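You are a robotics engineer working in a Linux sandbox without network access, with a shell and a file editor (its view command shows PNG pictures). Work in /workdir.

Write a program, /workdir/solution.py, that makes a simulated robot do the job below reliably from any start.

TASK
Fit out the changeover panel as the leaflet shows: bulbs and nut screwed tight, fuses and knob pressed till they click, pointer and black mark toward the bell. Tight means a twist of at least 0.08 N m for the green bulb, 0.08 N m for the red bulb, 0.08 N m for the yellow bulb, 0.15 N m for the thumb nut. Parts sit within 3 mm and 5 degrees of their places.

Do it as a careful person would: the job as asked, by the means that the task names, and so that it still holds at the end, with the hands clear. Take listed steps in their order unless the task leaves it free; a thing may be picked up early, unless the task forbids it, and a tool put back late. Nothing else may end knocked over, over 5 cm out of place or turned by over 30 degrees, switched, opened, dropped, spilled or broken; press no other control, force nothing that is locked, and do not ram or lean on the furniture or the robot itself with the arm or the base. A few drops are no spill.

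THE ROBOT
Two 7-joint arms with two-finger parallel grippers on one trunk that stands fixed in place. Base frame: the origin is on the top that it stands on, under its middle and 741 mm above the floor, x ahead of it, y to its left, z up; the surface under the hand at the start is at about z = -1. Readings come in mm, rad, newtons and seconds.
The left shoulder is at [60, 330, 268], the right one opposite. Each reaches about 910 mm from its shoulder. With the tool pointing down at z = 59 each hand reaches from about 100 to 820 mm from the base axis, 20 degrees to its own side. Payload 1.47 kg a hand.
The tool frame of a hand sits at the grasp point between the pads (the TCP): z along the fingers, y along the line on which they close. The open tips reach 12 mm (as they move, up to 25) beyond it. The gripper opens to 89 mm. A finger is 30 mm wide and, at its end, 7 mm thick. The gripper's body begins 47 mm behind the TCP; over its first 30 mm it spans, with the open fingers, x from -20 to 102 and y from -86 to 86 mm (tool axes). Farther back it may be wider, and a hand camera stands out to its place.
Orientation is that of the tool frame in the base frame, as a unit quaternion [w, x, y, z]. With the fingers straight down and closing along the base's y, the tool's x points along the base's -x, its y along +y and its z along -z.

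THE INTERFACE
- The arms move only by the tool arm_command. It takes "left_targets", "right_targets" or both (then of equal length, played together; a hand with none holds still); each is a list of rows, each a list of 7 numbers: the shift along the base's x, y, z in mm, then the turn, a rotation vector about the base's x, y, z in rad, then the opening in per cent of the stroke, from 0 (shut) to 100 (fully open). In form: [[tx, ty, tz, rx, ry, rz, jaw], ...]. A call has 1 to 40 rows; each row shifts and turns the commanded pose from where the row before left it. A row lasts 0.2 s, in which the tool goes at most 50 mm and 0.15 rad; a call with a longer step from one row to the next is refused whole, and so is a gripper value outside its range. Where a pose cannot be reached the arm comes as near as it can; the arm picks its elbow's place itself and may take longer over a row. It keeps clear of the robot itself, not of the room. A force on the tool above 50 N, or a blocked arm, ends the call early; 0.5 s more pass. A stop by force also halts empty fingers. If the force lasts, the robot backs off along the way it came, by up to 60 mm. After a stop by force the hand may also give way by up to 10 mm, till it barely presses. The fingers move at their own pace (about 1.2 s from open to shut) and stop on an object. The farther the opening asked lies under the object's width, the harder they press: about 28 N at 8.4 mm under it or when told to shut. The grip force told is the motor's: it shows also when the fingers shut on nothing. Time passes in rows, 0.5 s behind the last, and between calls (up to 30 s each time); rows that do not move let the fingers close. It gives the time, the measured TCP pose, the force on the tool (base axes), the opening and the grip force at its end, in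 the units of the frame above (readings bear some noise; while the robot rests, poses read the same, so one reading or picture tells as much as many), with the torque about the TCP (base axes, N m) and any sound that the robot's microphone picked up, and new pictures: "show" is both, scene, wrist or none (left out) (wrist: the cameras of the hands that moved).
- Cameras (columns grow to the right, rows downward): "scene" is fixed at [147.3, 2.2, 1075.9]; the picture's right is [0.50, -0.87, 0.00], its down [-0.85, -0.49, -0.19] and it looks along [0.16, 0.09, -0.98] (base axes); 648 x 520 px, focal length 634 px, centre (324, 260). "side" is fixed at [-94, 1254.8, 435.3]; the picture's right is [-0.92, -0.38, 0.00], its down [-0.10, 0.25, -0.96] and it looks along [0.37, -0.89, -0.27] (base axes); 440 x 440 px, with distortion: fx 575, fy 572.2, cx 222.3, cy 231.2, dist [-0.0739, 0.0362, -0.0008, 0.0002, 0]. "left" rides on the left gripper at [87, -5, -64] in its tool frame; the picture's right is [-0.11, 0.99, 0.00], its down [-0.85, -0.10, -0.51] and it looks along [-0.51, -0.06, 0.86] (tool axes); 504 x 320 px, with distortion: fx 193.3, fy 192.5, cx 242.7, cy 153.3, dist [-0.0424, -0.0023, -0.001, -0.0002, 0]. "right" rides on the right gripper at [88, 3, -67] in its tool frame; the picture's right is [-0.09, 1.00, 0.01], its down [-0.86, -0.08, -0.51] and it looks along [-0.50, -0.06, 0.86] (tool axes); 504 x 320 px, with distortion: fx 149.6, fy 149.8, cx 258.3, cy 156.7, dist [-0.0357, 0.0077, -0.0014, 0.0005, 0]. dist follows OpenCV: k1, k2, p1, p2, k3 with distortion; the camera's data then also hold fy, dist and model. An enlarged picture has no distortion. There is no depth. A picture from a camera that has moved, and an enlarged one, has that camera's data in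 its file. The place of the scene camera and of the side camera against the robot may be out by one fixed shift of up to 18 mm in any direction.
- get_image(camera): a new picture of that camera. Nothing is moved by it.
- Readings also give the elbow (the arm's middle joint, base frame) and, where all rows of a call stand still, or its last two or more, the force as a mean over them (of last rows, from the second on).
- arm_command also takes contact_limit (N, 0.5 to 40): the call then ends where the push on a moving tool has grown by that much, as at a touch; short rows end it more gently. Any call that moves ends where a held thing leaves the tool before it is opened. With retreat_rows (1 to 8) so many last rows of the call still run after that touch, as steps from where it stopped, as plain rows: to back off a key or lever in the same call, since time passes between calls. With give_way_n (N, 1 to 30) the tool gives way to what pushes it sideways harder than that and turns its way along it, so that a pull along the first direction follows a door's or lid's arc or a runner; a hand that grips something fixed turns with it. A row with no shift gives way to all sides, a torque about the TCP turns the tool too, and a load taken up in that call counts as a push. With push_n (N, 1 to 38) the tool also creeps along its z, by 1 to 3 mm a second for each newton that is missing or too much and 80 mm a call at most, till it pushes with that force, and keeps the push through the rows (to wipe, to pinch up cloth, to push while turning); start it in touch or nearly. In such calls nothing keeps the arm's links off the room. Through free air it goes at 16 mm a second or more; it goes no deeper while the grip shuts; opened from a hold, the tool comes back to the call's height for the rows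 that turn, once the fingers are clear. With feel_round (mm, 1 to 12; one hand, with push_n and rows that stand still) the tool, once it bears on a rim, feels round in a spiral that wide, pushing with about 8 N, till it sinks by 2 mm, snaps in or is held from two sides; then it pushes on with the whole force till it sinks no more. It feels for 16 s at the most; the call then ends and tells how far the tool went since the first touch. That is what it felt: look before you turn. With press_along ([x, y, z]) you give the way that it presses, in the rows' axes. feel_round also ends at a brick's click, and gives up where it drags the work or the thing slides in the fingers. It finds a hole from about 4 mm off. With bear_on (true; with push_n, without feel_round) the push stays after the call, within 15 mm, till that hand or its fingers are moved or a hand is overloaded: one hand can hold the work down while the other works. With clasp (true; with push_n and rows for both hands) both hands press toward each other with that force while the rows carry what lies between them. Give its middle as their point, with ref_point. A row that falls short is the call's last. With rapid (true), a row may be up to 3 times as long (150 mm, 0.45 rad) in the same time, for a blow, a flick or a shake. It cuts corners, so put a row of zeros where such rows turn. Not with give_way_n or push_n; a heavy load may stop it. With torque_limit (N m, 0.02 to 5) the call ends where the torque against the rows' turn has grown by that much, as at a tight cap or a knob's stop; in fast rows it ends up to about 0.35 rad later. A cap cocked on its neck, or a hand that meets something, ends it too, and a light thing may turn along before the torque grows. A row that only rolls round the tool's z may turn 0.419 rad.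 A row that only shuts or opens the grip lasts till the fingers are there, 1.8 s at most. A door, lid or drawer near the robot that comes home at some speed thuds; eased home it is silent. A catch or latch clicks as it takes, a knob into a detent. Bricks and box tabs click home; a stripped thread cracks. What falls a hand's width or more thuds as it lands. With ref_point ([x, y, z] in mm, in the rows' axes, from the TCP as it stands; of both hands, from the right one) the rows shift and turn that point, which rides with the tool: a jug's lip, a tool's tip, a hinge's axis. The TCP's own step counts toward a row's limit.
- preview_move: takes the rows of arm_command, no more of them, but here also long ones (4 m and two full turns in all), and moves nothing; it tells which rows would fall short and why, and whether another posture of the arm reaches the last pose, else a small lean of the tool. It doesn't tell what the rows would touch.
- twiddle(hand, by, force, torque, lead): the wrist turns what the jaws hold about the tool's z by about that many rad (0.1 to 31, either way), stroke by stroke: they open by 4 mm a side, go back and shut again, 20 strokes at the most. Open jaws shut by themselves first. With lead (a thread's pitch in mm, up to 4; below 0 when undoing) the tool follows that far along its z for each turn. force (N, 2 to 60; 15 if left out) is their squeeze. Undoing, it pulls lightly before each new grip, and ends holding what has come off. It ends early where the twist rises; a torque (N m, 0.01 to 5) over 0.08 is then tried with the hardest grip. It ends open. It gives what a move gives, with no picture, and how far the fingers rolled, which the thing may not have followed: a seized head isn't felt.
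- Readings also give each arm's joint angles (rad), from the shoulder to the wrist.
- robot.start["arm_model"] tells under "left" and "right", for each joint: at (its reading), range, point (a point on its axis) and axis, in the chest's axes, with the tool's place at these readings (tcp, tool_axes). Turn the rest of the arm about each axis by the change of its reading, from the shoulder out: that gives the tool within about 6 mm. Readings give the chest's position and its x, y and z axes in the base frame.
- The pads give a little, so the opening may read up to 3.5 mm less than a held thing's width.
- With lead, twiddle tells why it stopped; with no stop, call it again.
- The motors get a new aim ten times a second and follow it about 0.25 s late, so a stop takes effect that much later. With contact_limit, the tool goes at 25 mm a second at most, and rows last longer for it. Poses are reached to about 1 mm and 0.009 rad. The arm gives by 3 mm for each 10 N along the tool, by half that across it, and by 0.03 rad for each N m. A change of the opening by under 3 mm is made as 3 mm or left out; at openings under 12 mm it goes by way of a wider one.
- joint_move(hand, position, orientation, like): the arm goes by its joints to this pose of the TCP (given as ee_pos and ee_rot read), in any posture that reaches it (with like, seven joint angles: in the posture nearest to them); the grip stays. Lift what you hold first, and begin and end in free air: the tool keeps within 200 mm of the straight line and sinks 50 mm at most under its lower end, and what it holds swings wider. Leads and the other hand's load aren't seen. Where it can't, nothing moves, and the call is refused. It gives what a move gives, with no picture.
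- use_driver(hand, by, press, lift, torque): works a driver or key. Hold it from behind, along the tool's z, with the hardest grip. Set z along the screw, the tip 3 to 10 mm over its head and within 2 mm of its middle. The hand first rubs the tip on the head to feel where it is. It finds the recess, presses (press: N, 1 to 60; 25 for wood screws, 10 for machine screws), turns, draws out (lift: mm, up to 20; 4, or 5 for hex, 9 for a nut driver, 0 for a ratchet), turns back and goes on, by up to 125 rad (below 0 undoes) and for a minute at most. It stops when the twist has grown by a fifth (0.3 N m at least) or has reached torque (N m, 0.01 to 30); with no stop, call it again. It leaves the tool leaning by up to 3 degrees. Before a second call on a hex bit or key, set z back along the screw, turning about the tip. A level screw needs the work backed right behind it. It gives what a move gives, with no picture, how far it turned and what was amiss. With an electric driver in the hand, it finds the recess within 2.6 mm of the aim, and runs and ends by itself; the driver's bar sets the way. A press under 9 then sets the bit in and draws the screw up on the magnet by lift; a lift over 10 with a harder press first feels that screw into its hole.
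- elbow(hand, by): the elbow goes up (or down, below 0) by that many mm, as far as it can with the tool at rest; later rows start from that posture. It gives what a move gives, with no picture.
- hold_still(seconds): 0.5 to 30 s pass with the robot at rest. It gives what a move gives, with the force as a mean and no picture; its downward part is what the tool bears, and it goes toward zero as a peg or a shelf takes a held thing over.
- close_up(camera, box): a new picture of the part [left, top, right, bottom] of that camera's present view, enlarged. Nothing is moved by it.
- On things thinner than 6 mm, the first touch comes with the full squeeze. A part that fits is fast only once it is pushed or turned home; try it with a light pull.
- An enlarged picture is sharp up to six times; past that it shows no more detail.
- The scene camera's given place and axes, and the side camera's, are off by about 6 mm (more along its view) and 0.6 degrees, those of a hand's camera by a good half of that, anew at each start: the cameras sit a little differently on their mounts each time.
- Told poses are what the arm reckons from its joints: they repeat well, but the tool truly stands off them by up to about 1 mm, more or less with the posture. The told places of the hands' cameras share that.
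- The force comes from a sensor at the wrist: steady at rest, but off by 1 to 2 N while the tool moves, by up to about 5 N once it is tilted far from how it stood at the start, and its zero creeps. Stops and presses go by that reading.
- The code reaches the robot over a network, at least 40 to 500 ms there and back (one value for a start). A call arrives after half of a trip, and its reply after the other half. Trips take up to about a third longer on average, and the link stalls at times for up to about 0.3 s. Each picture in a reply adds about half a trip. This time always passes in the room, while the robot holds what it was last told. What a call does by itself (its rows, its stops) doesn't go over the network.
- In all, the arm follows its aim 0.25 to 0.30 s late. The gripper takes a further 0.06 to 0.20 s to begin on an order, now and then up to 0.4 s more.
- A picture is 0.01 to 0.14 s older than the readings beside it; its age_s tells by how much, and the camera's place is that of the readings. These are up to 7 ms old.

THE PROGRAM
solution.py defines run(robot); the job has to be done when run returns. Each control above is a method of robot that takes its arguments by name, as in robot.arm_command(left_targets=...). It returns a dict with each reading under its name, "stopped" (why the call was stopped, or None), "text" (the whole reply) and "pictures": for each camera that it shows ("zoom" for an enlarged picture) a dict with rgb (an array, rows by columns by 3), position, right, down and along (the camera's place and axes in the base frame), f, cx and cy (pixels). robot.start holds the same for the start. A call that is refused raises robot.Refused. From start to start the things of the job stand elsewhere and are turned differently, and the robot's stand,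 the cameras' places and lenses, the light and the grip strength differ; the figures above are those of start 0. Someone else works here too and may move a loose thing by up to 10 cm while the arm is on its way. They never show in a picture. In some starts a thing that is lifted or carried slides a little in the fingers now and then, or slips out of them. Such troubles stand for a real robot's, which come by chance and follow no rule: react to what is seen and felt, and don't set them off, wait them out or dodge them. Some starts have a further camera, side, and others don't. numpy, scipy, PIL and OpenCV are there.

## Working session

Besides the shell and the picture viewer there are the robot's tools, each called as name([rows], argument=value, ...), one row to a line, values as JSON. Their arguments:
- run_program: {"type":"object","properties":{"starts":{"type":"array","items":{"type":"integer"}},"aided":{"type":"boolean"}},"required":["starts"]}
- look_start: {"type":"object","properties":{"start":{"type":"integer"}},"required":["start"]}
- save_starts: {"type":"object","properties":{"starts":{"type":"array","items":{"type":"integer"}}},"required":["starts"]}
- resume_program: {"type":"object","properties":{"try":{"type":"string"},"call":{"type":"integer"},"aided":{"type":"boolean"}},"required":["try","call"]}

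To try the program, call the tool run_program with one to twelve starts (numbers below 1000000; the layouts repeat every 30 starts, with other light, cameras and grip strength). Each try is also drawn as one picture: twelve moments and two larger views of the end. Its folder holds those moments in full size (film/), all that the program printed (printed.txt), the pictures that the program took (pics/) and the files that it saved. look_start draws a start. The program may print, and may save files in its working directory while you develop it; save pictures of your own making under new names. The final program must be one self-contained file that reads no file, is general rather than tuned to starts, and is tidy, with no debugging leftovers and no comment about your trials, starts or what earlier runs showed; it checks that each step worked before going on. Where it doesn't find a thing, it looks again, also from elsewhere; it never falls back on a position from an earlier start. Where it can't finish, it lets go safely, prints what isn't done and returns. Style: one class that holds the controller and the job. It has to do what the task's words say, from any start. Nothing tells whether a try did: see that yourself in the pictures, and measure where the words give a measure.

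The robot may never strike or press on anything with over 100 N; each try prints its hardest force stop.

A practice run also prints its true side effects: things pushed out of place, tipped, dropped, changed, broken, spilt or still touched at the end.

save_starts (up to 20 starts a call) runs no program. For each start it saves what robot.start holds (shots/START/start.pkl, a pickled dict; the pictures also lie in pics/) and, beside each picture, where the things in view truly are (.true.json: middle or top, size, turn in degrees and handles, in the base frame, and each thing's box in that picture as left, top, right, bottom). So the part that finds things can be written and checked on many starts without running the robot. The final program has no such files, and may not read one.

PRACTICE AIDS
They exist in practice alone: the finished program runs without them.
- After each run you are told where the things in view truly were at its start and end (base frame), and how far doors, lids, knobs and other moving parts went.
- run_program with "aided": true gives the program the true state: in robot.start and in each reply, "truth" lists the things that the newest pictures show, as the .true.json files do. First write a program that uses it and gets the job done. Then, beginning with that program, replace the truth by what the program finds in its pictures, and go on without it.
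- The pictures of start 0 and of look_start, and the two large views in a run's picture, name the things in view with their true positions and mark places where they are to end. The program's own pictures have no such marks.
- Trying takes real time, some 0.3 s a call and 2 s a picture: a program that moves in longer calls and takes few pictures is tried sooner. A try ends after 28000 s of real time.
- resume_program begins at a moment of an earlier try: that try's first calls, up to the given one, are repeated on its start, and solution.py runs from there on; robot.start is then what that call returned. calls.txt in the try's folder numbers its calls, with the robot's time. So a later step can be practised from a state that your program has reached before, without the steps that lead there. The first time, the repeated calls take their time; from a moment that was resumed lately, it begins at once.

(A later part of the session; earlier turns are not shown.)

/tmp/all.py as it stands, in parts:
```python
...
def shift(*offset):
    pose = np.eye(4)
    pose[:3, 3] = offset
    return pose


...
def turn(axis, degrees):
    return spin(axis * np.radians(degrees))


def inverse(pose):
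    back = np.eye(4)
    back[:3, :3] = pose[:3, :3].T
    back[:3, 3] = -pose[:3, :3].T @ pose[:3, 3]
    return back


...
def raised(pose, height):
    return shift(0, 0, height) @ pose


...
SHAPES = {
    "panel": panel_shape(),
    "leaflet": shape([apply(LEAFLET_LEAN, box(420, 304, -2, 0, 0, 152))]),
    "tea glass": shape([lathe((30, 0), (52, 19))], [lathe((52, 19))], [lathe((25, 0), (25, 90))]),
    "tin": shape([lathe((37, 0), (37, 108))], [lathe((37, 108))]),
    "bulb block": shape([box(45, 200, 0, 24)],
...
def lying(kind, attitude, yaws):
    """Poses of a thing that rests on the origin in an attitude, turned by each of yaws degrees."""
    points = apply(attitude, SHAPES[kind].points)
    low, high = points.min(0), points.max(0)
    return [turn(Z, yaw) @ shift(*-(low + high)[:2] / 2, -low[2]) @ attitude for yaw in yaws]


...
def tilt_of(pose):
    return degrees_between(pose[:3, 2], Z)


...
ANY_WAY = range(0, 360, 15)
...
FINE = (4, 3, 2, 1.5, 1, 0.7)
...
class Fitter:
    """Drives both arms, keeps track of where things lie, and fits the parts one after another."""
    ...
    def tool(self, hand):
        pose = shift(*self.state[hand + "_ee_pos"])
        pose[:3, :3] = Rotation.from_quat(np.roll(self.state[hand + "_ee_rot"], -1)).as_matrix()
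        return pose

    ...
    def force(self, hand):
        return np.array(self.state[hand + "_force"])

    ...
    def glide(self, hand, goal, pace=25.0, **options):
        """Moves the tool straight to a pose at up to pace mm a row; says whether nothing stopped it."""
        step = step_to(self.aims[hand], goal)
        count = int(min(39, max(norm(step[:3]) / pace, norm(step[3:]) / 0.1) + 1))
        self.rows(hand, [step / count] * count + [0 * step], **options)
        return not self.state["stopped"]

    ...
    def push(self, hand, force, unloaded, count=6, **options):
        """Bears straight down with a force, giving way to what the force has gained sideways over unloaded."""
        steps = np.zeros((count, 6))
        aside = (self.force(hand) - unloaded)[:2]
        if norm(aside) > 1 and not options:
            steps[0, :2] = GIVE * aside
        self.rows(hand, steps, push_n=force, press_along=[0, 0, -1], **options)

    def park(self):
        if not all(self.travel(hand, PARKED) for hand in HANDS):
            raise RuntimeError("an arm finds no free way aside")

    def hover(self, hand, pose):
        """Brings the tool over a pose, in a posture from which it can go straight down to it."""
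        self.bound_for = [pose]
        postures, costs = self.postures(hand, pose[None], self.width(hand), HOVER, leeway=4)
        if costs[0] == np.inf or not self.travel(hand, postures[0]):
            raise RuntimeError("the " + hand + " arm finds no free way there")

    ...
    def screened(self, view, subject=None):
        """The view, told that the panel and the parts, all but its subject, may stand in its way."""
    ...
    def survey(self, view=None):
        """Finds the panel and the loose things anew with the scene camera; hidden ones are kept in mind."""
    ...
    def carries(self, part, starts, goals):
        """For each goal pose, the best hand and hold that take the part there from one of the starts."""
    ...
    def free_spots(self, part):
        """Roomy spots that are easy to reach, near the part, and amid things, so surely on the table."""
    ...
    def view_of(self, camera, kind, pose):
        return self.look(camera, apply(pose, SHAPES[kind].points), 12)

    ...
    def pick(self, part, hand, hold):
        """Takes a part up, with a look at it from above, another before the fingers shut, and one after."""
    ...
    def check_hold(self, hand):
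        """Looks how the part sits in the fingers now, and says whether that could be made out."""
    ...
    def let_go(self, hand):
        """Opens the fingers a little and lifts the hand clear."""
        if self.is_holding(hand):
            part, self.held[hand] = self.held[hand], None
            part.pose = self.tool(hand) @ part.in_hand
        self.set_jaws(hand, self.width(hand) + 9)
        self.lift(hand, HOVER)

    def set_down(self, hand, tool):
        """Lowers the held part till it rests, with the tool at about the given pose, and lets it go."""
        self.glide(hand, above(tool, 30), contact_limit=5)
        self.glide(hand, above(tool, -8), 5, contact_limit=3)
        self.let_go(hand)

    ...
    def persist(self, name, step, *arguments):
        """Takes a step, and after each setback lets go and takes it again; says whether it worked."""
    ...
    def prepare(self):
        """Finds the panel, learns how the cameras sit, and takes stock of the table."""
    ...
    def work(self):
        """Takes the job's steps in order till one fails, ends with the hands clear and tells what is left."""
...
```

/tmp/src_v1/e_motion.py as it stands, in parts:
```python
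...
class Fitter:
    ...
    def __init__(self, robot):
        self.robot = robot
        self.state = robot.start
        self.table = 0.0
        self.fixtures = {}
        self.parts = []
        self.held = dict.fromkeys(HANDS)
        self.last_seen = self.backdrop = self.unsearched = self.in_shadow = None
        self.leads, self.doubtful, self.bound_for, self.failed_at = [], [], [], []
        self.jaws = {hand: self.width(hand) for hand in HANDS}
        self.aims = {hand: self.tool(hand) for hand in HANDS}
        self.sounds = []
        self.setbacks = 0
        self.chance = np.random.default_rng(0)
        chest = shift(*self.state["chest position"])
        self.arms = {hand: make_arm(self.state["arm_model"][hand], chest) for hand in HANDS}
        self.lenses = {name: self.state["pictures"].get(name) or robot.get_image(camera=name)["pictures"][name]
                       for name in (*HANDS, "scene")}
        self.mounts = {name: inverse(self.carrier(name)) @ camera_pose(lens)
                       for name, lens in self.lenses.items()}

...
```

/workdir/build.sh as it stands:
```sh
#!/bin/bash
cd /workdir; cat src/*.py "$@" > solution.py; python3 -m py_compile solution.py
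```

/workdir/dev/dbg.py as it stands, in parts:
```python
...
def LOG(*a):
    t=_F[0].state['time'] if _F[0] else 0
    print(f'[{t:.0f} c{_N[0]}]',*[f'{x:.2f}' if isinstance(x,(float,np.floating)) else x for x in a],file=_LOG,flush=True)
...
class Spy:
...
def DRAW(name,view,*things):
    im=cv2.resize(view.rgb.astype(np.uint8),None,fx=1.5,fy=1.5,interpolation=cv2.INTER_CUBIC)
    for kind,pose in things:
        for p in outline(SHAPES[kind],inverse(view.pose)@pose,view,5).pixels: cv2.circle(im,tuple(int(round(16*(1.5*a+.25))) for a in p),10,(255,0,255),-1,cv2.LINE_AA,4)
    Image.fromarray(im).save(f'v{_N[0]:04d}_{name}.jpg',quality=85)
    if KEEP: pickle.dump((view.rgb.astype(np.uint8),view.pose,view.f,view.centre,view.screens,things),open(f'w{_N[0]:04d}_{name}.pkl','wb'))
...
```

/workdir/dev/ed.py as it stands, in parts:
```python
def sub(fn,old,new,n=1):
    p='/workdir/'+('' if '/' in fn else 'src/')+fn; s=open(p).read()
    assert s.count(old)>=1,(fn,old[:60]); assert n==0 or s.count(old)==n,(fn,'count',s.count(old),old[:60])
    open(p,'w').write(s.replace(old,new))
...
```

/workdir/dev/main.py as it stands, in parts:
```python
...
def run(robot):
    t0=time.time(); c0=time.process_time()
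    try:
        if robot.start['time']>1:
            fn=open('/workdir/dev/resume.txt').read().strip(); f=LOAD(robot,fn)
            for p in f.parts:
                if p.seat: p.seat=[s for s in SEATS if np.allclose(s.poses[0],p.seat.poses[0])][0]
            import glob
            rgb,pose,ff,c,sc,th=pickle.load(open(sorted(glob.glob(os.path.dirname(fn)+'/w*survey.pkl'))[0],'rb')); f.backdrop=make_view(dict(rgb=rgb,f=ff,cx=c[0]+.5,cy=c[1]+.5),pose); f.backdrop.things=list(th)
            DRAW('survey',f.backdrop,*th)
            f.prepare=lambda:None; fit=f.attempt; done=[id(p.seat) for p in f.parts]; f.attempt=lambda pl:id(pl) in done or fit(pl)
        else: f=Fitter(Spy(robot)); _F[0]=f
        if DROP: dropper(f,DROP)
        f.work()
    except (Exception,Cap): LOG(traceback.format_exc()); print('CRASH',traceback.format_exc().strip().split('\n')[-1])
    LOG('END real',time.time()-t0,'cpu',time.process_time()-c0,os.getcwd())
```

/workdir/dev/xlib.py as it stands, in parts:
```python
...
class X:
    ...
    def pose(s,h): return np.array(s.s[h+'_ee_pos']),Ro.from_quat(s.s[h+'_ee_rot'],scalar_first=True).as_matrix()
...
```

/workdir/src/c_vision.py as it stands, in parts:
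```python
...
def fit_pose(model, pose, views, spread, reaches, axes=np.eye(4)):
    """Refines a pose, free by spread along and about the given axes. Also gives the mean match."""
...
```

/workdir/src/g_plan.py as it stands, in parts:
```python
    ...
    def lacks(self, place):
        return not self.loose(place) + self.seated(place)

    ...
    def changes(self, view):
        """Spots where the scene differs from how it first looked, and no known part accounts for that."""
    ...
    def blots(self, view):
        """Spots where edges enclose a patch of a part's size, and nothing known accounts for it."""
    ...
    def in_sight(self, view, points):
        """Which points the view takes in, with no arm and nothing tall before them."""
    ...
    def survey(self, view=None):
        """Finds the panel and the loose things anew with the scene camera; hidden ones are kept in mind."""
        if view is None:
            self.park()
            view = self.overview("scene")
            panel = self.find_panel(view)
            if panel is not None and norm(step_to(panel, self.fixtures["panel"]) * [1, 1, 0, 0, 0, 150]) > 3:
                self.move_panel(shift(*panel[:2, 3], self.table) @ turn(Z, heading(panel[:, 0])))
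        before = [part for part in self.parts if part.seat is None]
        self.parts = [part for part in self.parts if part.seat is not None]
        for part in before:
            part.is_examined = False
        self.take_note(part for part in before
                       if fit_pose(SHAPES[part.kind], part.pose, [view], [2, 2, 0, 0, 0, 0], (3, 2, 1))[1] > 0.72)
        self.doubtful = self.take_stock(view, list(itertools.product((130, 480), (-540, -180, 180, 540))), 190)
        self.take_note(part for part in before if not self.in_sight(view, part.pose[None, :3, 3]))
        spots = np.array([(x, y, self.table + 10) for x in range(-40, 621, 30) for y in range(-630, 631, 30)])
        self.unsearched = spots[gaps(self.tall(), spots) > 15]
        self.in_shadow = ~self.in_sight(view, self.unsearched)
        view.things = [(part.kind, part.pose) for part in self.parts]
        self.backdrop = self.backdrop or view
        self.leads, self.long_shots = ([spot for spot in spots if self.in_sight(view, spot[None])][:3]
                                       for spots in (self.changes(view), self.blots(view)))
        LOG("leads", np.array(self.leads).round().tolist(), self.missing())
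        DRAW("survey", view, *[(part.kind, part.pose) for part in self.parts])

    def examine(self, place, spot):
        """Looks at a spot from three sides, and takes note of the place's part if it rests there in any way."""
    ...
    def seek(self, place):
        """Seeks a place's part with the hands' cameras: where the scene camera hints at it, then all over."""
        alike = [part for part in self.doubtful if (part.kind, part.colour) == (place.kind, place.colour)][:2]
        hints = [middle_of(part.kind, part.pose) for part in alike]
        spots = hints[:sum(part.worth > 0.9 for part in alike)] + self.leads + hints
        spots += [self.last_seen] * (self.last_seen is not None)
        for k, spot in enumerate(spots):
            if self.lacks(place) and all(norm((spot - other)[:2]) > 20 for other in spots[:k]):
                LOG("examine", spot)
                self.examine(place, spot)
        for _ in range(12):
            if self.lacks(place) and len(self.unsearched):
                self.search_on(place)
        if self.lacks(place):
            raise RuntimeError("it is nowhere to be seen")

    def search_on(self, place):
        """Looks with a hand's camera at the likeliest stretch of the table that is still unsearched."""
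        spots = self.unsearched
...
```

```bash
cd /workdir && python3 - <<'E'
exec(open('dev/ed.py').read())
sub('g_plan.py','''        self.leads, self.long_shots = ([spot for spot in spots if self.in_sight(view, spot[None])][:3]
                                       for spots in (self.changes(view), self.blots(view)))
''','''        self.leads = [spot for spot in self.changes(view) if self.in_sight(view, spot[None])][:3]
        self.long_shots = [spot for spot in self.blots(view) if self.in_sight(view, spot[None])][:8]
''')
sub('g_plan.py','''                self.search_on(place)
        if self.lacks(place):''','''                self.search_on(place)
        for spot in self.long_shots:
            if self.lacks(place):
                LOG("long shot", spot)
                self.examine(place, spot)
        if self.lacks(place):''')
sub('e_motion.py','''self.leads, self.doubtful, self.bound_for, self.failed_at = [], [], [], []''','''self.leads, self.long_shots, self.doubtful, self.bound_for, self.failed_at = [], [], [], [], []''')
sub('dev/main.py','''            DRAW('survey',f.backdrop,*th)
''','''            DRAW('survey',f.backdrop,*th); f.long_shots=[]
''')
E
./build.sh dev/dbg.py dev/main.py; cat dev/sl.sh
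```

```text
#!/bin/bash
# short log
cat /workdir/runs/$1/log.txt | sed -E "s/ +> (arm_command|joint_move) (left|right) (\{[^}]*\}) \[[^]]*, ([-0-9.]+)\] F (\[[^]]*\]) T \[[^]]*\] w ([0-9.]+) [0-9.]+/ > \3 z\4 F\5 w\6/; s/  +/ /g; s/'//g; s/; the commanded pose is now the measured one//" | grep -v "contact_limit.*\[\]$\|\] found \|^ \[\|\] way\|\] located\|\] calib\|\] leaflet\|\] tin\|\] tea" | cut -c1-${2:-190}
```

run_program(starts=[28,54,24,57,114,117])

```text
start 28: the program ran to its end; ended at 1317 s after 515 calls; force stops 0; side effects: none; picture: runs/049_start28/film.png
truly, at the start (base frame, mm): changeover panel middle [238.0, -66.0, 23.0], turned -174.0 degrees; switch cover middle [269.0, -445.0, 6.0], turned 73.0 degrees; bell gong middle [377.0, -276.0, 1.0], turned 119.0 degrees; green bulb middle [398.0, 343.0, 5.0], turned 48.0 degrees; red bulb middle [87.0, 234.0, 5.0], turned -59.0 degrees; yellow bulb middle [224.0, 305.0, 5.0], turned -24.0 degrees; porcelain fuse middle [218.0, 218.0, 16.0], turned 97.0 degrees; porcelain fuse middle [79.0, 110.0, 2.0], turned 88.0 degrees; porcelain fuse middle [500.0, 260.0, 2.0], turned 17.0 degrees; pointer knob middle [493.0, -205.0, 1.0], turned -105.0 degrees; thumb nut middle [367.0, -367.0, -2.0], turned -93.0 degrees; leaflet middle [628.0, -59.0, 124.0], turned -84.0 degrees; bulb block middle [289.0, 146.0, 3.0], turned -77.0 degrees; grooved block middle [293.0, 227.0, 0.0], turned -83.0 degrees
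truly, at the end (base frame, mm): changeover panel middle [237.0, -67.0, 23.0], turned -174.0 degrees; switch cover middle [125.0, -28.0, 28.0], turned -174.0 degrees; bell gong middle [136.0, -141.0, 36.0], turned 96.0 degrees; green bulb middle [369.0, -124.0, 55.0], turned 70.0 degrees; red bulb middle [302.0, -130.0, 55.0], turned -171.0 degrees; yellow bulb middle [235.0, -137.0, 55.0], turned 102.0 degrees; porcelain fuse middle [356.0, -4.0, 39.0], turned 6.0 degrees; porcelain fuse middle [290.0, -11.0, 39.0], turned 6.0 degrees; porcelain fuse middle [223.0, -18.0, 39.0], turned 6.0 degrees; pointer knob middle [125.0, -29.0, 54.0], turned -174.0 degrees; thumb nut middle [136.0, -142.0, 53.0], turned 160.0 degrees; scrap tray middle [209.0, 1041.0, 2.0], turned -85.0 degrees; tomato paste tin middle [610.0, 848.0, 48.0], turned -71.0 degrees
cover: it does not lie as it was thought to
The panel is fitted out.

start 54: the program ran to its end; ended at 1449 s after 603 calls; force stops 0; side effects: none; picture: runs/049_start54/film.png
truly, at the start (base frame, mm): changeover panel middle [246.0, -128.0, 23.0], turned -12.0 degrees; switch cover middle [292.0, -340.0, 5.0], turned 50.0 degrees; bell gong middle [258.0, -518.0, 0.0], turned 66.0 degrees; green bulb middle [171.0, 102.0, 4.0], turned 65.0 degrees; red bulb middle [492.0, 106.0, 4.0], turned -176.0 degrees; yellow bulb middle [238.0, 159.0, 4.0], turned -77.0 degrees; porcelain fuse middle [325.0, 313.0, 1.0], turned -120.0 degrees; porcelain fuse middle [546.0, 232.0, 1.0], turned 7.0 degrees; porcelain fuse middle [127.0, 209.0, 1.0], turned 102.0 degrees; pointer knob middle [187.0, -289.0, 1.0], turned -142.0 degrees; thumb nut middle [347.0, -388.0, -3.0], turned 37.0 degrees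; leaflet middle [538.0, -221.0, 123.0], turned -105.0 degrees; bulb block middle [356.0, 123.0, 2.0], turned -105.0 degrees; grooved block middle [385.0, 220.0, 0.0], turned -101.0 degrees; broad beans tin middle [509.0, -729.0, 44.0], turned -91.0 degrees
truly, at the end (base frame, mm): changeover panel middle [246.0, -128.0, 23.0], turned -12.0 degrees; switch cover middle [341.0, -198.0, 27.0], turned -12.0 degrees; bell gong middle [365.0, -88.0, 35.0], turned 154.0 degrees; green bulb middle [138.0, -33.0, 54.0], turned -34.0 degrees; red bulb middle [204.0, -47.0, 54.0], turned -165.0 degrees; yellow bulb middle [269.0, -61.0, 54.0], turned -91.0 degrees; porcelain fuse middle [179.0, -165.0, 38.0], turned 168.0 degrees; porcelain fuse middle [113.0, -151.0, 38.0], turned -12.0 degrees; porcelain fuse middle [245.0, -178.0, 38.0], turned 168.0 degrees; pointer knob middle [342.0, -198.0, 54.0], turned -12.0 degrees; thumb nut middle [365.0, -87.0, 52.0], turned -59.0 degrees; broad beans tin middle [509.0, -729.0, 44.0], turned -91.0 degrees
fuse: the fingers met something on their way down
fuse: it slipped out of the fingers
The panel is fitted out.

start 24: the program ran to its end; ended at 45 s after 77 calls; force stops 0; side effects: none; picture: runs/049_start24/film.png
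truly, at the start (base frame, mm): changeover panel middle [618.0, -900.0, 31.0], turned -147.0 degrees; switch cover middle [435.0, -783.0, 14.0], turned -85.0 degrees; bell gong middle [333.0, -633.0, 9.0], turned -69.0 degrees; green bulb middle [833.0, -1010.0, 13.0], turned -70.0 degrees; red bulb middle [609.0, -1240.0, 13.0], turned 49.0 degrees; yellow bulb middle [826.0, -1097.0, 13.0], turned 148.0 degrees; porcelain fuse middle [873.0, -1268.0, 10.0], turned 105.0 degrees; porcelain fuse middle [660.0, -1367.0, 10.0], turned -128.0 degrees; porcelain fuse middle [939.0, -1054.0, 10.0], turned -33.0 degrees; pointer knob middle [546.0, -744.0, 9.0], turned 83.0 degrees; thumb nut middle [363.0, -788.0, 6.0], turned -98.0 degrees; broad beans tin middle [6.0, -662.0, 53.0], turned 134.0 degrees
truly, at the end (base frame, mm): changeover panel middle [618.0, -900.0, 31.0], turned -147.0 degrees; switch cover middle [435.0, -783.0, 14.0], turned -85.0 degrees; bell gong middle [333.0, -633.0, 9.0], turned -69.0 degrees; green bulb middle [833.0, -1010.0, 13.0], turned -70.0 degrees; red bulb middle [609.0, -1240.0, 13.0], turned 49.0 degrees; yellow bulb middle [826.0, -1097.0, 13.0], turned 148.0 degrees; porcelain fuse middle [873.0, -1268.0, 10.0], turned 105.0 degrees; porcelain fuse middle [660.0, -1367.0, 10.0], turned -128.0 degrees; porcelain fuse middle [939.0, -1054.0, 10.0], turned -33.0 degrees; pointer knob middle [546.0, -744.0, 9.0], turned 83.0 degrees; thumb nut middle [363.0, -788.0, 6.0], turned -98.0 degrees; broad beans tin middle [6.0, -662.0, 53.0], turned 134.0 degrees; leaflet middle [345.0, -1041.0, 131.0], turned 120.0 degrees
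finding the panel: it lies out of the arms' reach
finding the panel: it lies out of the arms' reach
finding the panel: it lies out of the arms' reach
finding the panel: it lies out of the arms' reach
finding the panel: it lies out of the arms' reach
finding the panel: it lies out of the arms' reach
finding the panel: it lies out of the arms' reach
finding the panel: it lies out of the arms' reach
Not done: finding the panel, fuse, fuse, fuse, cover, knob, gong, nut, green bulb, red bulb, yellow bulb, the final check

start 57: the program ran to its end; ended at 55 s after 78 calls; force stops 0; side effects: none; picture: runs/049_start57/film.png
truly, at the start (base frame, mm): changeover panel middle [704.0, -969.0, 30.0], turned -157.0 degrees; switch cover middle [522.0, -788.0, 13.0], turned -162.0 degrees; bell gong middle [435.0, -671.0, 8.0], turned 98.0 degrees; green bulb middle [660.0, -1238.0, 12.0], turned -109.0 degrees; red bulb middle [981.0, -1212.0, 12.0], turned -140.0 degrees; yellow bulb middle [995.0, -968.0, 12.0], turned 47.0 degrees; porcelain fuse middle [815.0, -1366.0, 9.0], turned 3.0 degrees; porcelain fuse middle [1048.0, -1162.0, 9.0], turned 103.0 degrees; porcelain fuse middle [661.0, -1331.0, 9.0], turned 120.0 degrees; pointer knob middle [614.0, -671.0, 8.0], turned -11.0 degrees; thumb nut middle [663.0, -800.0, 5.0], turned -90.0 degrees; broad beans tin middle [81.0, -652.0, 52.0], turned 135.0 degrees
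truly, at the end (base frame, mm): changeover panel middle [704.0, -969.0, 30.0], turned -157.0 degrees; switch cover middle [522.0, -788.0, 13.0], turned -162.0 degrees; bell gong middle [435.0, -671.0, 8.0], turned 98.0 degrees; green bulb middle [660.0, -1238.0, 12.0], turned -109.0 degrees; red bulb middle [981.0, -1212.0, 12.0], turned -140.0 degrees; yellow bulb middle [995.0, -968.0, 12.0], turned 47.0 degrees; porcelain fuse middle [815.0, -1366.0, 9.0], turned 3.0 degrees; porcelain fuse middle [1048.0, -1162.0, 9.0], turned 103.0 degrees; porcelain fuse middle [661.0, -1331.0, 9.0], turned 120.0 degrees; pointer knob middle [614.0, -671.0, 8.0], turned -11.0 degrees; thumb nut middle [663.0, -800.0, 5.0], turned -90.0 degrees; broad beans tin middle [81.0, -652.0, 52.0], turned 135.0 degrees; leaflet middle [393.0, -1082.0, 130.0], turned 125.0 degrees
finding the panel: it lies out of the arms' reach
finding the panel: it lies out of the arms' reach
finding the panel: it lies out of the arms' reach
finding the panel: it lies out of the arms' reach
finding the panel: it lies out of the arms' reach
finding the panel: it lies out of the arms' reach
finding the panel: it lies out of the arms' reach
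finding the panel: it lies out of the arms' reach
Not done: finding the panel, fuse, fuse, fuse, cover, knob, gong, nut, green bulb, red bulb, yellow bulb, the final check

start 114: the program ran to its end; ended at 1282 s after 506 calls; force stops 0; side effects: none; picture: runs/049_start114/film.png
truly, at the start (base frame, mm): changeover panel middle [246.0, -128.0, 24.0], turned -12.0 degrees; switch cover middle [292.0, -340.0, 7.0], turned 50.0 degrees; bell gong middle [258.0, -518.0, 2.0], turned 66.0 degrees; green bulb middle [171.0, 102.0, 6.0], turned 65.0 degrees; red bulb middle [492.0, 106.0, 6.0], turned -176.0 degrees; yellow bulb middle [238.0, 159.0, 6.0], turned -77.0 degrees; porcelain fuse middle [325.0, 313.0, 3.0], turned -120.0 degrees; porcelain fuse middle [546.0, 232.0, 3.0], turned 7.0 degrees; porcelain fuse middle [127.0, 209.0, 3.0], turned 102.0 degrees; pointer knob middle [187.0, -289.0, 2.0], turned -142.0 degrees; thumb nut middle [347.0, -388.0, -1.0], turned 37.0 degrees; leaflet middle [538.0, -221.0, 125.0], turned -105.0 degrees; bulb block middle [356.0, 123.0, 4.0], turned -105.0 degrees; grooved block middle [385.0, 220.0, 1.0], turned -101.0 degrees; broad beans tin middle [509.0, -729.0, 46.0], turned -91.0 degrees
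truly, at the end (base frame, mm): changeover panel middle [246.0, -127.0, 24.0], turned -12.0 degrees; switch cover middle [342.0, -199.0, 29.0], turned -12.0 degrees; bell gong middle [365.0, -88.0, 37.0], turned 144.0 degrees; green bulb middle [138.0, -33.0, 56.0], turned -131.0 degrees; red bulb middle [204.0, -47.0, 56.0], turned -159.0 degrees; yellow bulb middle [269.0, -61.0, 56.0], turned -89.0 degrees; porcelain fuse middle [179.0, -164.0, 40.0], turned 168.0 degrees; porcelain fuse middle [113.0, -151.0, 40.0], turned -12.0 degrees; porcelain fuse middle [245.0, -178.0, 40.0], turned -12.0 degrees; pointer knob middle [342.0, -198.0, 55.0], turned -12.0 degrees; thumb nut middle [365.0, -87.0, 54.0], turned -58.0 degrees; broad beans tin middle [509.0, -729.0, 46.0], turned -91.0 degrees
fuse: it does not lie as it was thought to
The panel is fitted out.

start 117: the program ran to its end; ended at 1264 s after 468 calls; force stops 0; side effects: none; picture: runs/049_start117/film.png
truly, at the start (base frame, mm): changeover panel middle [312.0, 19.0, 25.0], turned -22.0 degrees; switch cover middle [313.0, -237.0, 8.0], turned -27.0 degrees; bell gong middle [292.0, -382.0, 3.0], turned -127.0 degrees; green bulb middle [534.0, 179.0, 7.0], turned 26.0 degrees; red bulb middle [288.0, 387.0, 7.0], turned -5.0 degrees; yellow bulb middle [106.0, 224.0, 7.0], turned -178.0 degrees; porcelain fuse middle [515.0, 378.0, 4.0], turned 138.0 degrees; porcelain fuse middle [206.0, 399.0, 4.0], turned -122.0 degrees; porcelain fuse middle [599.0, 245.0, 4.0], turned -106.0 degrees; pointer knob middle [165.0, -256.0, 3.0], turned 124.0 degrees; thumb nut middle [222.0, -130.0, 0.0], turned 45.0 degrees; leaflet middle [612.0, -121.0, 125.0], turned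 -100.0 degrees; grooved block middle [432.0, 307.0, 2.0], turned -117.0 degrees; istikan tea glass middle [752.0, 422.0, 38.0], turned -95.0 degrees; bulb block middle [378.0, 189.0, 5.0], turned -114.0 degrees; blue-rimmed tea saucer middle [752.0, 422.0, 2.0], turned -108.0 degrees
truly, at the end (base frame, mm): changeover panel middle [312.0, 19.0, 25.0], turned -22.0 degrees; switch cover middle [393.0, -68.0, 30.0], turned -23.0 degrees; bell gong middle [437.0, 38.0, 38.0], turned 18.0 degrees; green bulb middle [223.0, 131.0, 57.0], turned 170.0 degrees; red bulb middle [285.0, 106.0, 57.0], turned -172.0 degrees; yellow bulb middle [347.0, 80.0, 57.0], turned 149.0 degrees; porcelain fuse middle [178.0, 20.0, 41.0], turned -23.0 degrees; porcelain fuse middle [301.0, -30.0, 41.0], turned -22.0 degrees; porcelain fuse middle [240.0, -5.0, 41.0], turned -22.0 degrees; pointer knob middle [393.0, -67.0, 56.0], turned -22.0 degrees; thumb nut middle [436.0, 37.0, 55.0], turned -179.0 degrees; broad beans tin middle [528.0, -645.0, 47.0], turned -90.0 degrees
The panel is fitted out.
```

```bash
cd /workdir; grep -n "found\|PLAN" runs/049_start28/log.txt | head -20 | cut -c1-170; dev/sl.sh 049_start28 | grep -A12 "PLAN" | head -16; echo; dev/sl.sh 049_start54 | grep -B14 -A6 SETBACK; grep -c "long shot" runs/049*/log.txt
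```

```text
45:[115 c58] found nut None 1.65 [ 366.23 -366.18   -1.34]
46:[115 c58] found bulb block None 1.58 [288.77 146.59   3.78]
47:[115 c58] found knob None 1.57 [ 492.61 -204.42    2.26]
48:[115 c58] found bulb red 1.51 [ 87.2  233.91   5.79]
49:[115 c58] found fuse None 1.49 [ 78.44 110.53   2.57]
50:[115 c58] found cover None 1.46 [ 268.91 -444.92    6.44]
51:[115 c58] found bulb yellow 1.45 [223.66 305.03   5.78]
52:[115 c58] found grooved block None 1.41 [297.22 228.09   1.03]
53:[115 c58] found gong None 1.33 [ 376.84 -275.85    1.64]
54:[115 c58] found bulb green 1.25 [398.38 343.04   5.77]
55:[115 c58] found fuse None 1.66 [217.77 218.07  16.32]
58:[115 c58] PLAN fuse right True 0.34 40 58 0.11 [217.8  218.08  -1.78] 0.11 [356.02  -2.8   21.67] 0.00
88:[213 c97] PLAN fuse right False 4.05 40 58 0.33 [77.75 92.45  2.47] 89.69 [450.    61.9    2.67] 90.00
99:[256 c115] PLAN fuse right True 2.19 40 58 30.00 [450.    61.9    2.67] 90.00 [288.84  -8.94  21.67] 0.00
124:[310 c158] found nut None 1.65 [ 366.23 -366.18   -1.34]
125:[310 c158] found bulb block None 1.58 [288.77 146.59   3.78]
126:[310 c158] found knob None 1.57 [ 492.61 -204.42    2.26]
127:[310 c158] found bulb red 1.51 [ 87.2  233.91   5.79]
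128:[310 c158] found cover None 1.46 [ 268.91 -444.92    6.44]
129:[310 c158] found bulb yellow 1.45 [223.66 305.03   5.78]
[115 c58] PLAN fuse right True 0.34 40 58 0.11 [217.8 218.08 -1.78] 0.11 [356.02 -2.8 21.67] 0.00
[148 c64] refit fuse 0.92 [-2.26 0.67 -0.13 0.33 0.24 0.03] 0.93 0.20
[153 c67] refit fuse 0.79 [ 0.36 -0.05 -0.18 0. -0.04 0.06] 0.80 0.78
[156 c69] gripped 39.90 40 22.60 [-0.2 0.4 0.6]
[158 c71] hold fuse 0.86 [-0.39 -0.26 -0.12 0.05 -0.85 -0.05] 39.90
[164 c75] hold fuse 0.87 [-0.07 -0.07 -0.01 0.01 -0.19 0.03] 39.90
[164 c76] panel 0.88 [-0.53 0.95 -0.84] [ 0.08 0.09 -0.05] 0.88 0.88
[166 c78] > {push_n: 12} z76.7 F[-2.6, -5.2, 11.2] w39.90 []
[169 c78] sunk fuse [ 0.44 0.18 9.35 0.11 0. -0.11]
[171 c80] hold fuse 0.87 [-0.16 -0.06 -0.07 0.09 -0.27 -0.05] 39.90
[171 c81] panel 0.87 [-0.02 0.02 -0.37] [0.08 0.17 0.01] 0.87 0.87
[173 c83] > {push_n: 12} z76.7 F[-4.3, -4.2, 11.6] w39.90 []
[177 c83] sunk fuse [0.08 0.04 9.42 0.21 0.39 0.05]
--
[213 c97] PLAN fuse right False 4.05 40 58 0.33 [77.75 92.45 2.47] 89.69 [450. 61.9 2.67] 90.00
[233 c101] refit fuse 0.85 [-1.92 0.07 -0.09 -0.05 0.11 -0.12] 0.85 0.18

[282 c143] > {push_n: 14} z84.5 F[-0.3, 4.0, 14.5] w0.00 []
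[283 c144] > {push_n: 16} z84.4 F[0.1, 1.9, 14.8] w0.00 []
[285 c145] > {push_n: 18} z84.4 F[-0.1, 2.9, 17.2] w0.00 []
[287 c146] > {push_n: 20} z84.2 F[-0.7, 2.9, 19.9] w0.00 []
[288 c147] > {push_n: 22} z80.4 F[-1.0, 6.9, 23.3] w0.00 [heard: snap]
[290 c148] > {push_n: 16} z80.4 F[0.8, -0.4, 13.6] w0.00 []
[292 c149] > {push_n: 10} z80.5 F[1.1, -2.5, 9.5] w0.00 []
[293 c150] > {push_n: 4} z80.4 F[0.7, -2.0, 4.2] w0.00 []
[294 c150] pressed 0.13
[298 c153] inspect fuse 0.89 [ 0.59 0.66 0.02 -0.07 -0.45 0.2 ]
[298 c153] SAVED 153
[298 c153] PLAN fuse right False 4.19 52 70 15.24 [131.44 191.31 0.67] 89.76 [311.9 320. 0.8] 90.00
[323 c162] refit fuse 0.86 [-0.54 -0.47 -0.26 -0.35 -0.05 0.12] 0.86 0.18
[324 c164] > {contact_limit: 5} z33.5 F[-0.8, -0.1, 1.8] w69.90 [stopped in row 2 (right hand)]
[327 c164] SETBACK fuse the fingers met something on their way down 
[327 c164] SAVED 164
[343 c178] leads [[185.0, 170.0, 10.0]] [(gong, None)]
[343 c178] PLAN fuse right False 3.89 36 54 0.04 [183.67 181.2 0.78] 90.04 [150. 218.1 0.8] 90.00
[375 c190] examined fuse 0.79 [182.04 198.06 1.41] 100.96
[375 c190] PLAN fuse right False 3.99 52 70 4.05 [182.46 180.29 4.85] 100.96 [314.32 310.95 0.8 ] 90.00
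[393 c194] refit fuse 0.89 [ 0.38 0.2 -0.49 0.54 -0.04 0.18] 0.88 0.58
[398 c197] refit fuse 0.86 [-0.27 -0.06 -0.14 0.13 0.33 -0.2 ] 0.86 0.24
[401 c199] gripped 52.10 52 22.60 [0.1 0.3 0.3]
[401 c200] > {} z87.4 F[-0.2, 0.3, 0.0] w42.80 [stopped in row 4 (right hand): the held thing left the tool]
[402 c200] SETBACK fuse it slipped out of the fingers 
[402 c200] SAVED 200
[413 c213] leads [] [(gong, None)]
[413 c213] PLAN fuse right False 3.83 40 58 0.21 [180.03 152.62 0.8 ] 90.21 [291.9 40. 0.8] 90.00
[447 c225] examined fuse 0.70 [176.97 134.32 0.92] 90.91
[447 c225] PLAN fuse right False 3.84 40 58 0.92 [180.13 152.15 1.21] 90.91 [291.9 40. 0.8] 90.00
[466 c229] refit fuse 0.90 [-0.1 0.14 -0.04 -0.18 0.01 0.31] 0.90 0.21
runs/049_start114/log.txt:0
runs/049_start117/log.txt:0
runs/049_start24/log.txt:0
runs/049_start28/log.txt:0
runs/049_start54/log.txt:0
runs/049_start57/log.txt:0
```

View /workdir/runs/049_start28/film.png

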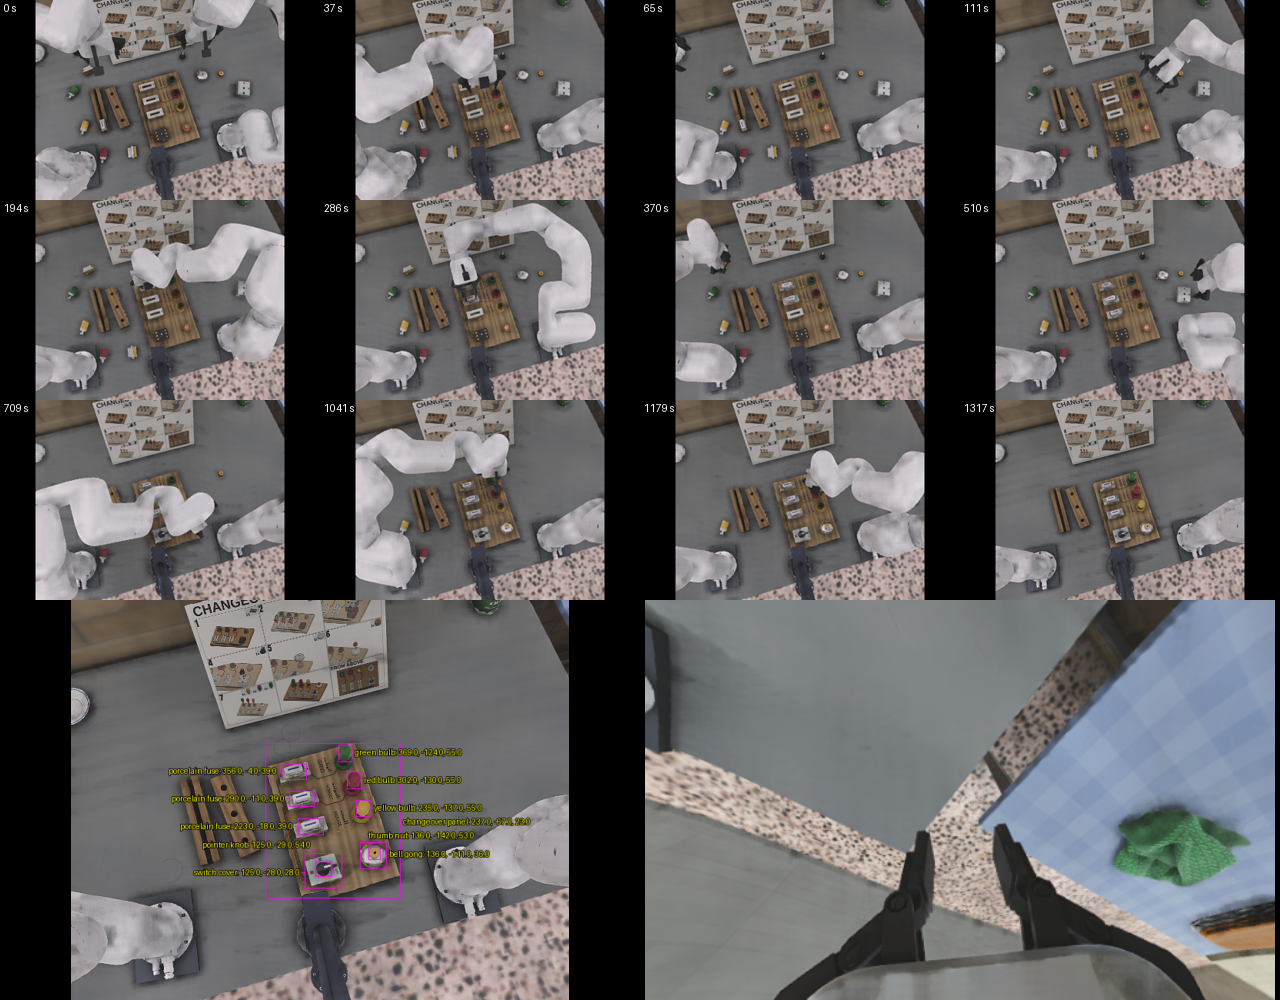

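```bash
cd /workdir && cat > dev/exp_odd.py <<'E'
def run(robot):
    t0=time.time()
    try:
        spy=Spy(robot); f=Fitter(spy); _F[0]=f; f.prepare()
        def stand(colour,y):
            f.survey()
            block=[p for p in f.parts if p.kind=='bulb block'][0]; part=[p for p in f.parts if p.colour==colour][0]
            if tilt_of(part.pose)<20: return
            goals=np.array([block.pose@shift(0,y,8.8)@turn(Z,a) for a in ANY_WAY])
            c=min(f.carries(part,part.pose[None],goals),key=cost_of); LOG('STAND',colour,c.cost)
            if c.cost>6: return
            f.pick(part,c.hand,c.hold); f.hover(c.hand,c.goal@c.hold.pose); rel=inverse(block.pose)@c.goal
            f.glide(c.hand,raised(c.goal@inverse(part.in_hand),35)); f.check_hold(c.hand)
            v=f.screened(f.view_of(c.hand,block.kind,block.pose),block); block.pose,m=fit_pose(SHAPES[block.kind],block.pose,[v],[2,2,.5,.002,.002,.01],FINE); DRAW('block',v,(block.kind,block.pose))
            goal=block.pose@rel; f.glide(c.hand,raised(goal@inverse(part.in_hand),18)); u=f.force(c.hand)
            for o in ({},{},{'feel_round':3}):
                f.push(c.hand,4,u,14,**o); h=(f.tool(c.hand)@part.in_hand-goal)[2,3]; LOG('STOOD',m,h)
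                if h<4: break
            f.push(c.hand,3,u,10); LOG('STOOD',(f.tool(c.hand)@part.in_hand-goal)[2,3]); f.let_go(c.hand)
        def topple(kind):
            f.survey(); part=[p for p in f.parts if p.kind==kind]
            if not part: return
            part=part[0]
            cs=[c for ax in (X,Y) for c in f.carries(part,part.pose[None],np.array([shift(*s)@raised(p,6) for s in f.free_spots(part)[:3] for p in lying(kind,turn(ax,90),range(0,360,30))]))]
            c=min(cs,key=cost_of); LOG('TOPPLE',kind,c.cost)
            if c.cost>12: return
            f.pick(part,c.hand,c.hold); f.hover(c.hand,c.goal@c.hold.pose); f.set_down(c.hand,c.goal@inverse(part.in_hand))
            f.fixtures['keep'+kind]=None; del f.fixtures['keep'+kind]; part.seat=SimpleNamespace()
        for c,y in (('green',68),('red',0),('yellow',-68)): f.persist('stand',stand,c,y)
        for k in ('cover','knob','nut'): f.persist('topple',topple,k)
        f.park(); LOG('AFRESH')
        g=Fitter(spy); g.state,g.aims,g.jaws=f.state,f.aims,f.jaws; _F[0]=g; g.work()
    except (Exception,Cap): LOG(traceback.format_exc()); print('CRASH',traceback.format_exc().strip().split('\n')[-1])
    LOG('END real',time.time()-t0)
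E
sed -i 's/^CAP_REAL,CAP_SIM,DROP=.*/CAP_REAL,CAP_SIM,DROP=4500,4500,0/' dev/dbg.py; ./build.sh dev/dbg.py dev/exp_odd.py
```

```text
(no output)
```

run_program(starts=[9,25,29,11])

```text
start 9: the program ran to its end; ended at 2374 s after 1041 calls; force stops 0; side effects: none; picture: runs/050_start9/film.png
truly, at the start (base frame, mm): changeover panel middle [348.0, -39.0, 29.0], turned -92.0 degrees; switch cover middle [429.0, -286.0, 12.0], turned 146.0 degrees; bell gong middle [400.0, -390.0, 7.0], turned 136.0 degrees; green bulb middle [242.0, 378.0, 11.0], turned 83.0 degrees; red bulb middle [188.0, 251.0, 11.0], turned 159.0 degrees; yellow bulb middle [386.0, 383.0, 11.0], turned 82.0 degrees; porcelain fuse middle [179.0, 133.0, 8.0], turned -98.0 degrees; porcelain fuse middle [476.0, 353.0, 8.0], turned 91.0 degrees; porcelain fuse middle [507.0, -16.0, 8.0], turned -67.0 degrees; pointer knob middle [330.0, -306.0, 7.0], turned -149.0 degrees; thumb nut middle [253.0, -337.0, 4.0], turned 120.0 degrees; bulb block middle [346.0, 202.0, 9.0], turned -104.0 degrees; leaflet middle [657.0, -46.0, 129.0], turned -91.0 degrees; grooved block middle [382.0, 281.0, 6.0], turned -98.0 degrees; istikan tea glass middle [675.0, 402.0, 42.0], turned -43.0 degrees
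truly, at the end (base frame, mm): changeover panel middle [348.0, -39.0, 29.0], turned -92.0 degrees; switch cover middle [293.0, -145.0, 34.0], turned -92.0 degrees; bell gong middle [407.0, -150.0, 41.0], turned 178.0 degrees; green bulb middle [423.0, 83.0, 60.0], turned 157.0 degrees; red bulb middle [420.0, 16.0, 60.0], turned 120.0 degrees; yellow bulb middle [417.0, -51.0, 60.0], turned 150.0 degrees; porcelain fuse middle [303.0, 88.0, 45.0], turned -92.0 degrees; porcelain fuse middle [300.0, 21.0, 45.0], turned -92.0 degrees; porcelain fuse middle [298.0, -46.0, 45.0], turned -92.0 degrees; pointer knob middle [295.0, -145.0, 60.0], turned -92.0 degrees; thumb nut middle [408.0, -149.0, 58.0], turned -161.0 degrees
stand: list index out of range
stand: list index out of range
stand: list index out of range
stand: list index out of range
stand: list index out of range
stand: list index out of range
stand: list index out of range
stand: list index out of range
The panel is fitted out.

start 25: the program ran to its end; ended at 2077 s after 1009 calls; force stops 0; side effects: none; picture: runs/050_start25/film.png
truly, at the start (base frame, mm): changeover panel middle [385.0, -133.0, 27.0], turned -75.0 degrees; switch cover middle [479.0, -539.0, 9.0], turned 83.0 degrees; bell gong middle [289.0, -470.0, 4.0], turned -153.0 degrees; green bulb middle [184.0, -36.0, 8.0], turned 6.0 degrees; red bulb middle [55.0, 138.0, 8.0], turned 141.0 degrees; yellow bulb middle [105.0, -20.0, 8.0], turned 63.0 degrees; porcelain fuse middle [395.0, 267.0, 5.0], turned -16.0 degrees; porcelain fuse middle [266.0, 223.0, 5.0], turned 73.0 degrees; porcelain fuse middle [208.0, -110.0, 5.0], turned 102.0 degrees; pointer knob middle [417.0, -336.0, 5.0], turned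 46.0 degrees; thumb nut middle [262.0, -317.0, 1.0], turned -11.0 degrees; bulb block middle [296.0, 64.0, 6.0], turned -76.0 degrees; leaflet middle [642.0, -14.0, 127.0], turned -70.0 degrees; grooved block middle [276.0, 146.0, 4.0], turned -76.0 degrees
truly, at the end (base frame, mm): changeover panel middle [385.0, -133.0, 27.0], turned -75.0 degrees; switch cover middle [366.0, -250.0, 31.0], turned -75.0 degrees; bell gong middle [475.0, -220.0, 39.0], turned -109.0 degrees; green bulb middle [420.0, 6.0, 58.0], turned -15.0 degrees; red bulb middle [438.0, -58.0, 58.0], turned 137.0 degrees; yellow bulb middle [455.0, -123.0, 58.0], turned 16.0 degrees; porcelain fuse middle [340.0, -155.0, 42.0], turned -75.0 degrees; porcelain fuse middle [322.0, -90.0, 42.0], turned 105.0 degrees; porcelain fuse middle [304.0, -25.0, 42.0], turned 106.0 degrees; pointer knob middle [366.0, -250.0, 58.0], turned -75.0 degrees; thumb nut middle [475.0, -220.0, 56.0], turned 130.0 degrees; tomato paste tin middle [482.0, 794.0, 52.0], turned -63.0 degrees; scrap tray middle [58.0, 927.0, 5.0], turned -76.0 degrees
The panel is fitted out.

start 29: the program ran to its end; ended at 2455 s after 1069 calls; force stops 0; side effects: none; picture: runs/050_start29/film.png
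truly, at the start (base frame, mm): changeover panel middle [338.0, -81.0, 27.0], turned -95.0 degrees; switch cover middle [214.0, -419.0, 9.0], turned 70.0 degrees; bell gong middle [518.0, -388.0, 4.0], turned 103.0 degrees; green bulb middle [123.0, -48.0, 8.0], turned 177.0 degrees; red bulb middle [186.0, 80.0, 8.0], turned 35.0 degrees; yellow bulb middle [554.0, 122.0, 8.0], turned 173.0 degrees; porcelain fuse middle [256.0, 368.0, 5.0], turned 8.0 degrees; porcelain fuse middle [518.0, 25.0, 5.0], turned -110.0 degrees; porcelain fuse middle [391.0, 366.0, 5.0], turned -44.0 degrees; pointer knob middle [254.0, -309.0, 5.0], turned 33.0 degrees; thumb nut middle [117.0, -222.0, 1.0], turned 37.0 degrees; bulb block middle [358.0, 153.0, 6.0], turned -87.0 degrees; grooved block middle [389.0, 263.0, 4.0], turned -94.0 degrees; leaflet middle [676.0, -42.0, 127.0], turned -97.0 degrees; istikan tea glass middle [669.0, 425.0, 40.0], turned -105.0 degrees
truly, at the end (base frame, mm): changeover panel middle [337.0, -81.0, 27.0], turned -95.0 degrees; switch cover middle [277.0, -184.0, 31.0], turned -95.0 degrees; bell gong middle [390.0, -194.0, 39.0], turned 149.0 degrees; green bulb middle [418.0, 37.0, 58.0], turned -29.0 degrees; red bulb middle [412.0, -29.0, 58.0], turned -100.0 degrees; yellow bulb middle [406.0, -96.0, 58.0], turned -68.0 degrees; porcelain fuse middle [286.0, -85.0, 42.0], turned -95.0 degrees; porcelain fuse middle [298.0, 48.0, 42.0], turned -95.0 degrees; porcelain fuse middle [292.0, -18.0, 42.0], turned -95.0 degrees; pointer knob middle [278.0, -184.0, 58.0], turned -95.0 degrees; thumb nut middle [391.0, -194.0, 56.0], turned 14.0 degrees; broad beans tin middle [637.0, -607.0, 48.0], turned -43.0 degrees
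topple: stopped (right hand): the held thing left the tool; the commanded pose is now the measured one
topple: it does not lie as it was thought to
nut: it slipped out of the fingers
nut: it slipped out of the fingers
The panel is fitted out.

start 11: the program ran to its end; ended at 3086 s after 1490 calls; force stops 0; side effects: none; picture: runs/050_start11/film.png
truly, at the start (base frame, mm): changeover panel middle [382.0, -142.0, 32.0], turned -77.0 degrees; switch cover middle [425.0, -443.0, 14.0], turned 43.0 degrees; bell gong middle [120.0, -193.0, 9.0], turned 82.0 degrees; green bulb middle [407.0, 83.0, 13.0], turned 146.0 degrees; red bulb middle [201.0, -130.0, 13.0], turned -88.0 degrees; yellow bulb middle [467.0, 198.0, 13.0], turned -79.0 degrees; porcelain fuse middle [100.0, -66.0, 10.0], turned 23.0 degrees; porcelain fuse middle [106.0, 158.0, 10.0], turned 107.0 degrees; porcelain fuse middle [272.0, 279.0, 10.0], turned -156.0 degrees; pointer knob middle [319.0, -520.0, 10.0], turned 41.0 degrees; thumb nut middle [214.0, -303.0, 6.0], turned -153.0 degrees; leaflet middle [650.0, -101.0, 132.0], turned -86.0 degrees; bulb block middle [314.0, 139.0, 11.0], turned -82.0 degrees; broad beans tin middle [736.0, -555.0, 53.0], turned -26.0 degrees; grooved block middle [302.0, 223.0, 9.0], turned -82.0 degrees
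truly, at the end (base frame, mm): changeover panel middle [382.0, -142.0, 32.0], turned -77.0 degrees; switch cover middle [356.0, -258.0, 36.0], turned -77.0 degrees; bell gong middle [468.0, -233.0, 44.0], turned 98.0 degrees; green bulb middle [423.0, -5.0, 63.0], turned 118.0 degrees; red bulb middle [438.0, -70.0, 63.0], turned -89.0 degrees; yellow bulb middle [452.0, -136.0, 63.0], turned 59.0 degrees; porcelain fuse middle [306.0, -31.0, 47.0], turned -77.0 degrees; porcelain fuse middle [335.0, -162.0, 47.0], turned -77.0 degrees; porcelain fuse middle [321.0, -96.0, 47.0], turned 103.0 degrees; pointer knob middle [358.0, -258.0, 63.0], turned -78.0 degrees; thumb nut middle [468.0, -234.0, 61.0], turned 60.0 degrees
knob: it is nowhere to be seen
knob: the fingers met something on their way down
knob: the fingers met something on their way down
knob: the fingers met something on their way down
knob: the fingers met something on their way down
The panel is fitted out.
```

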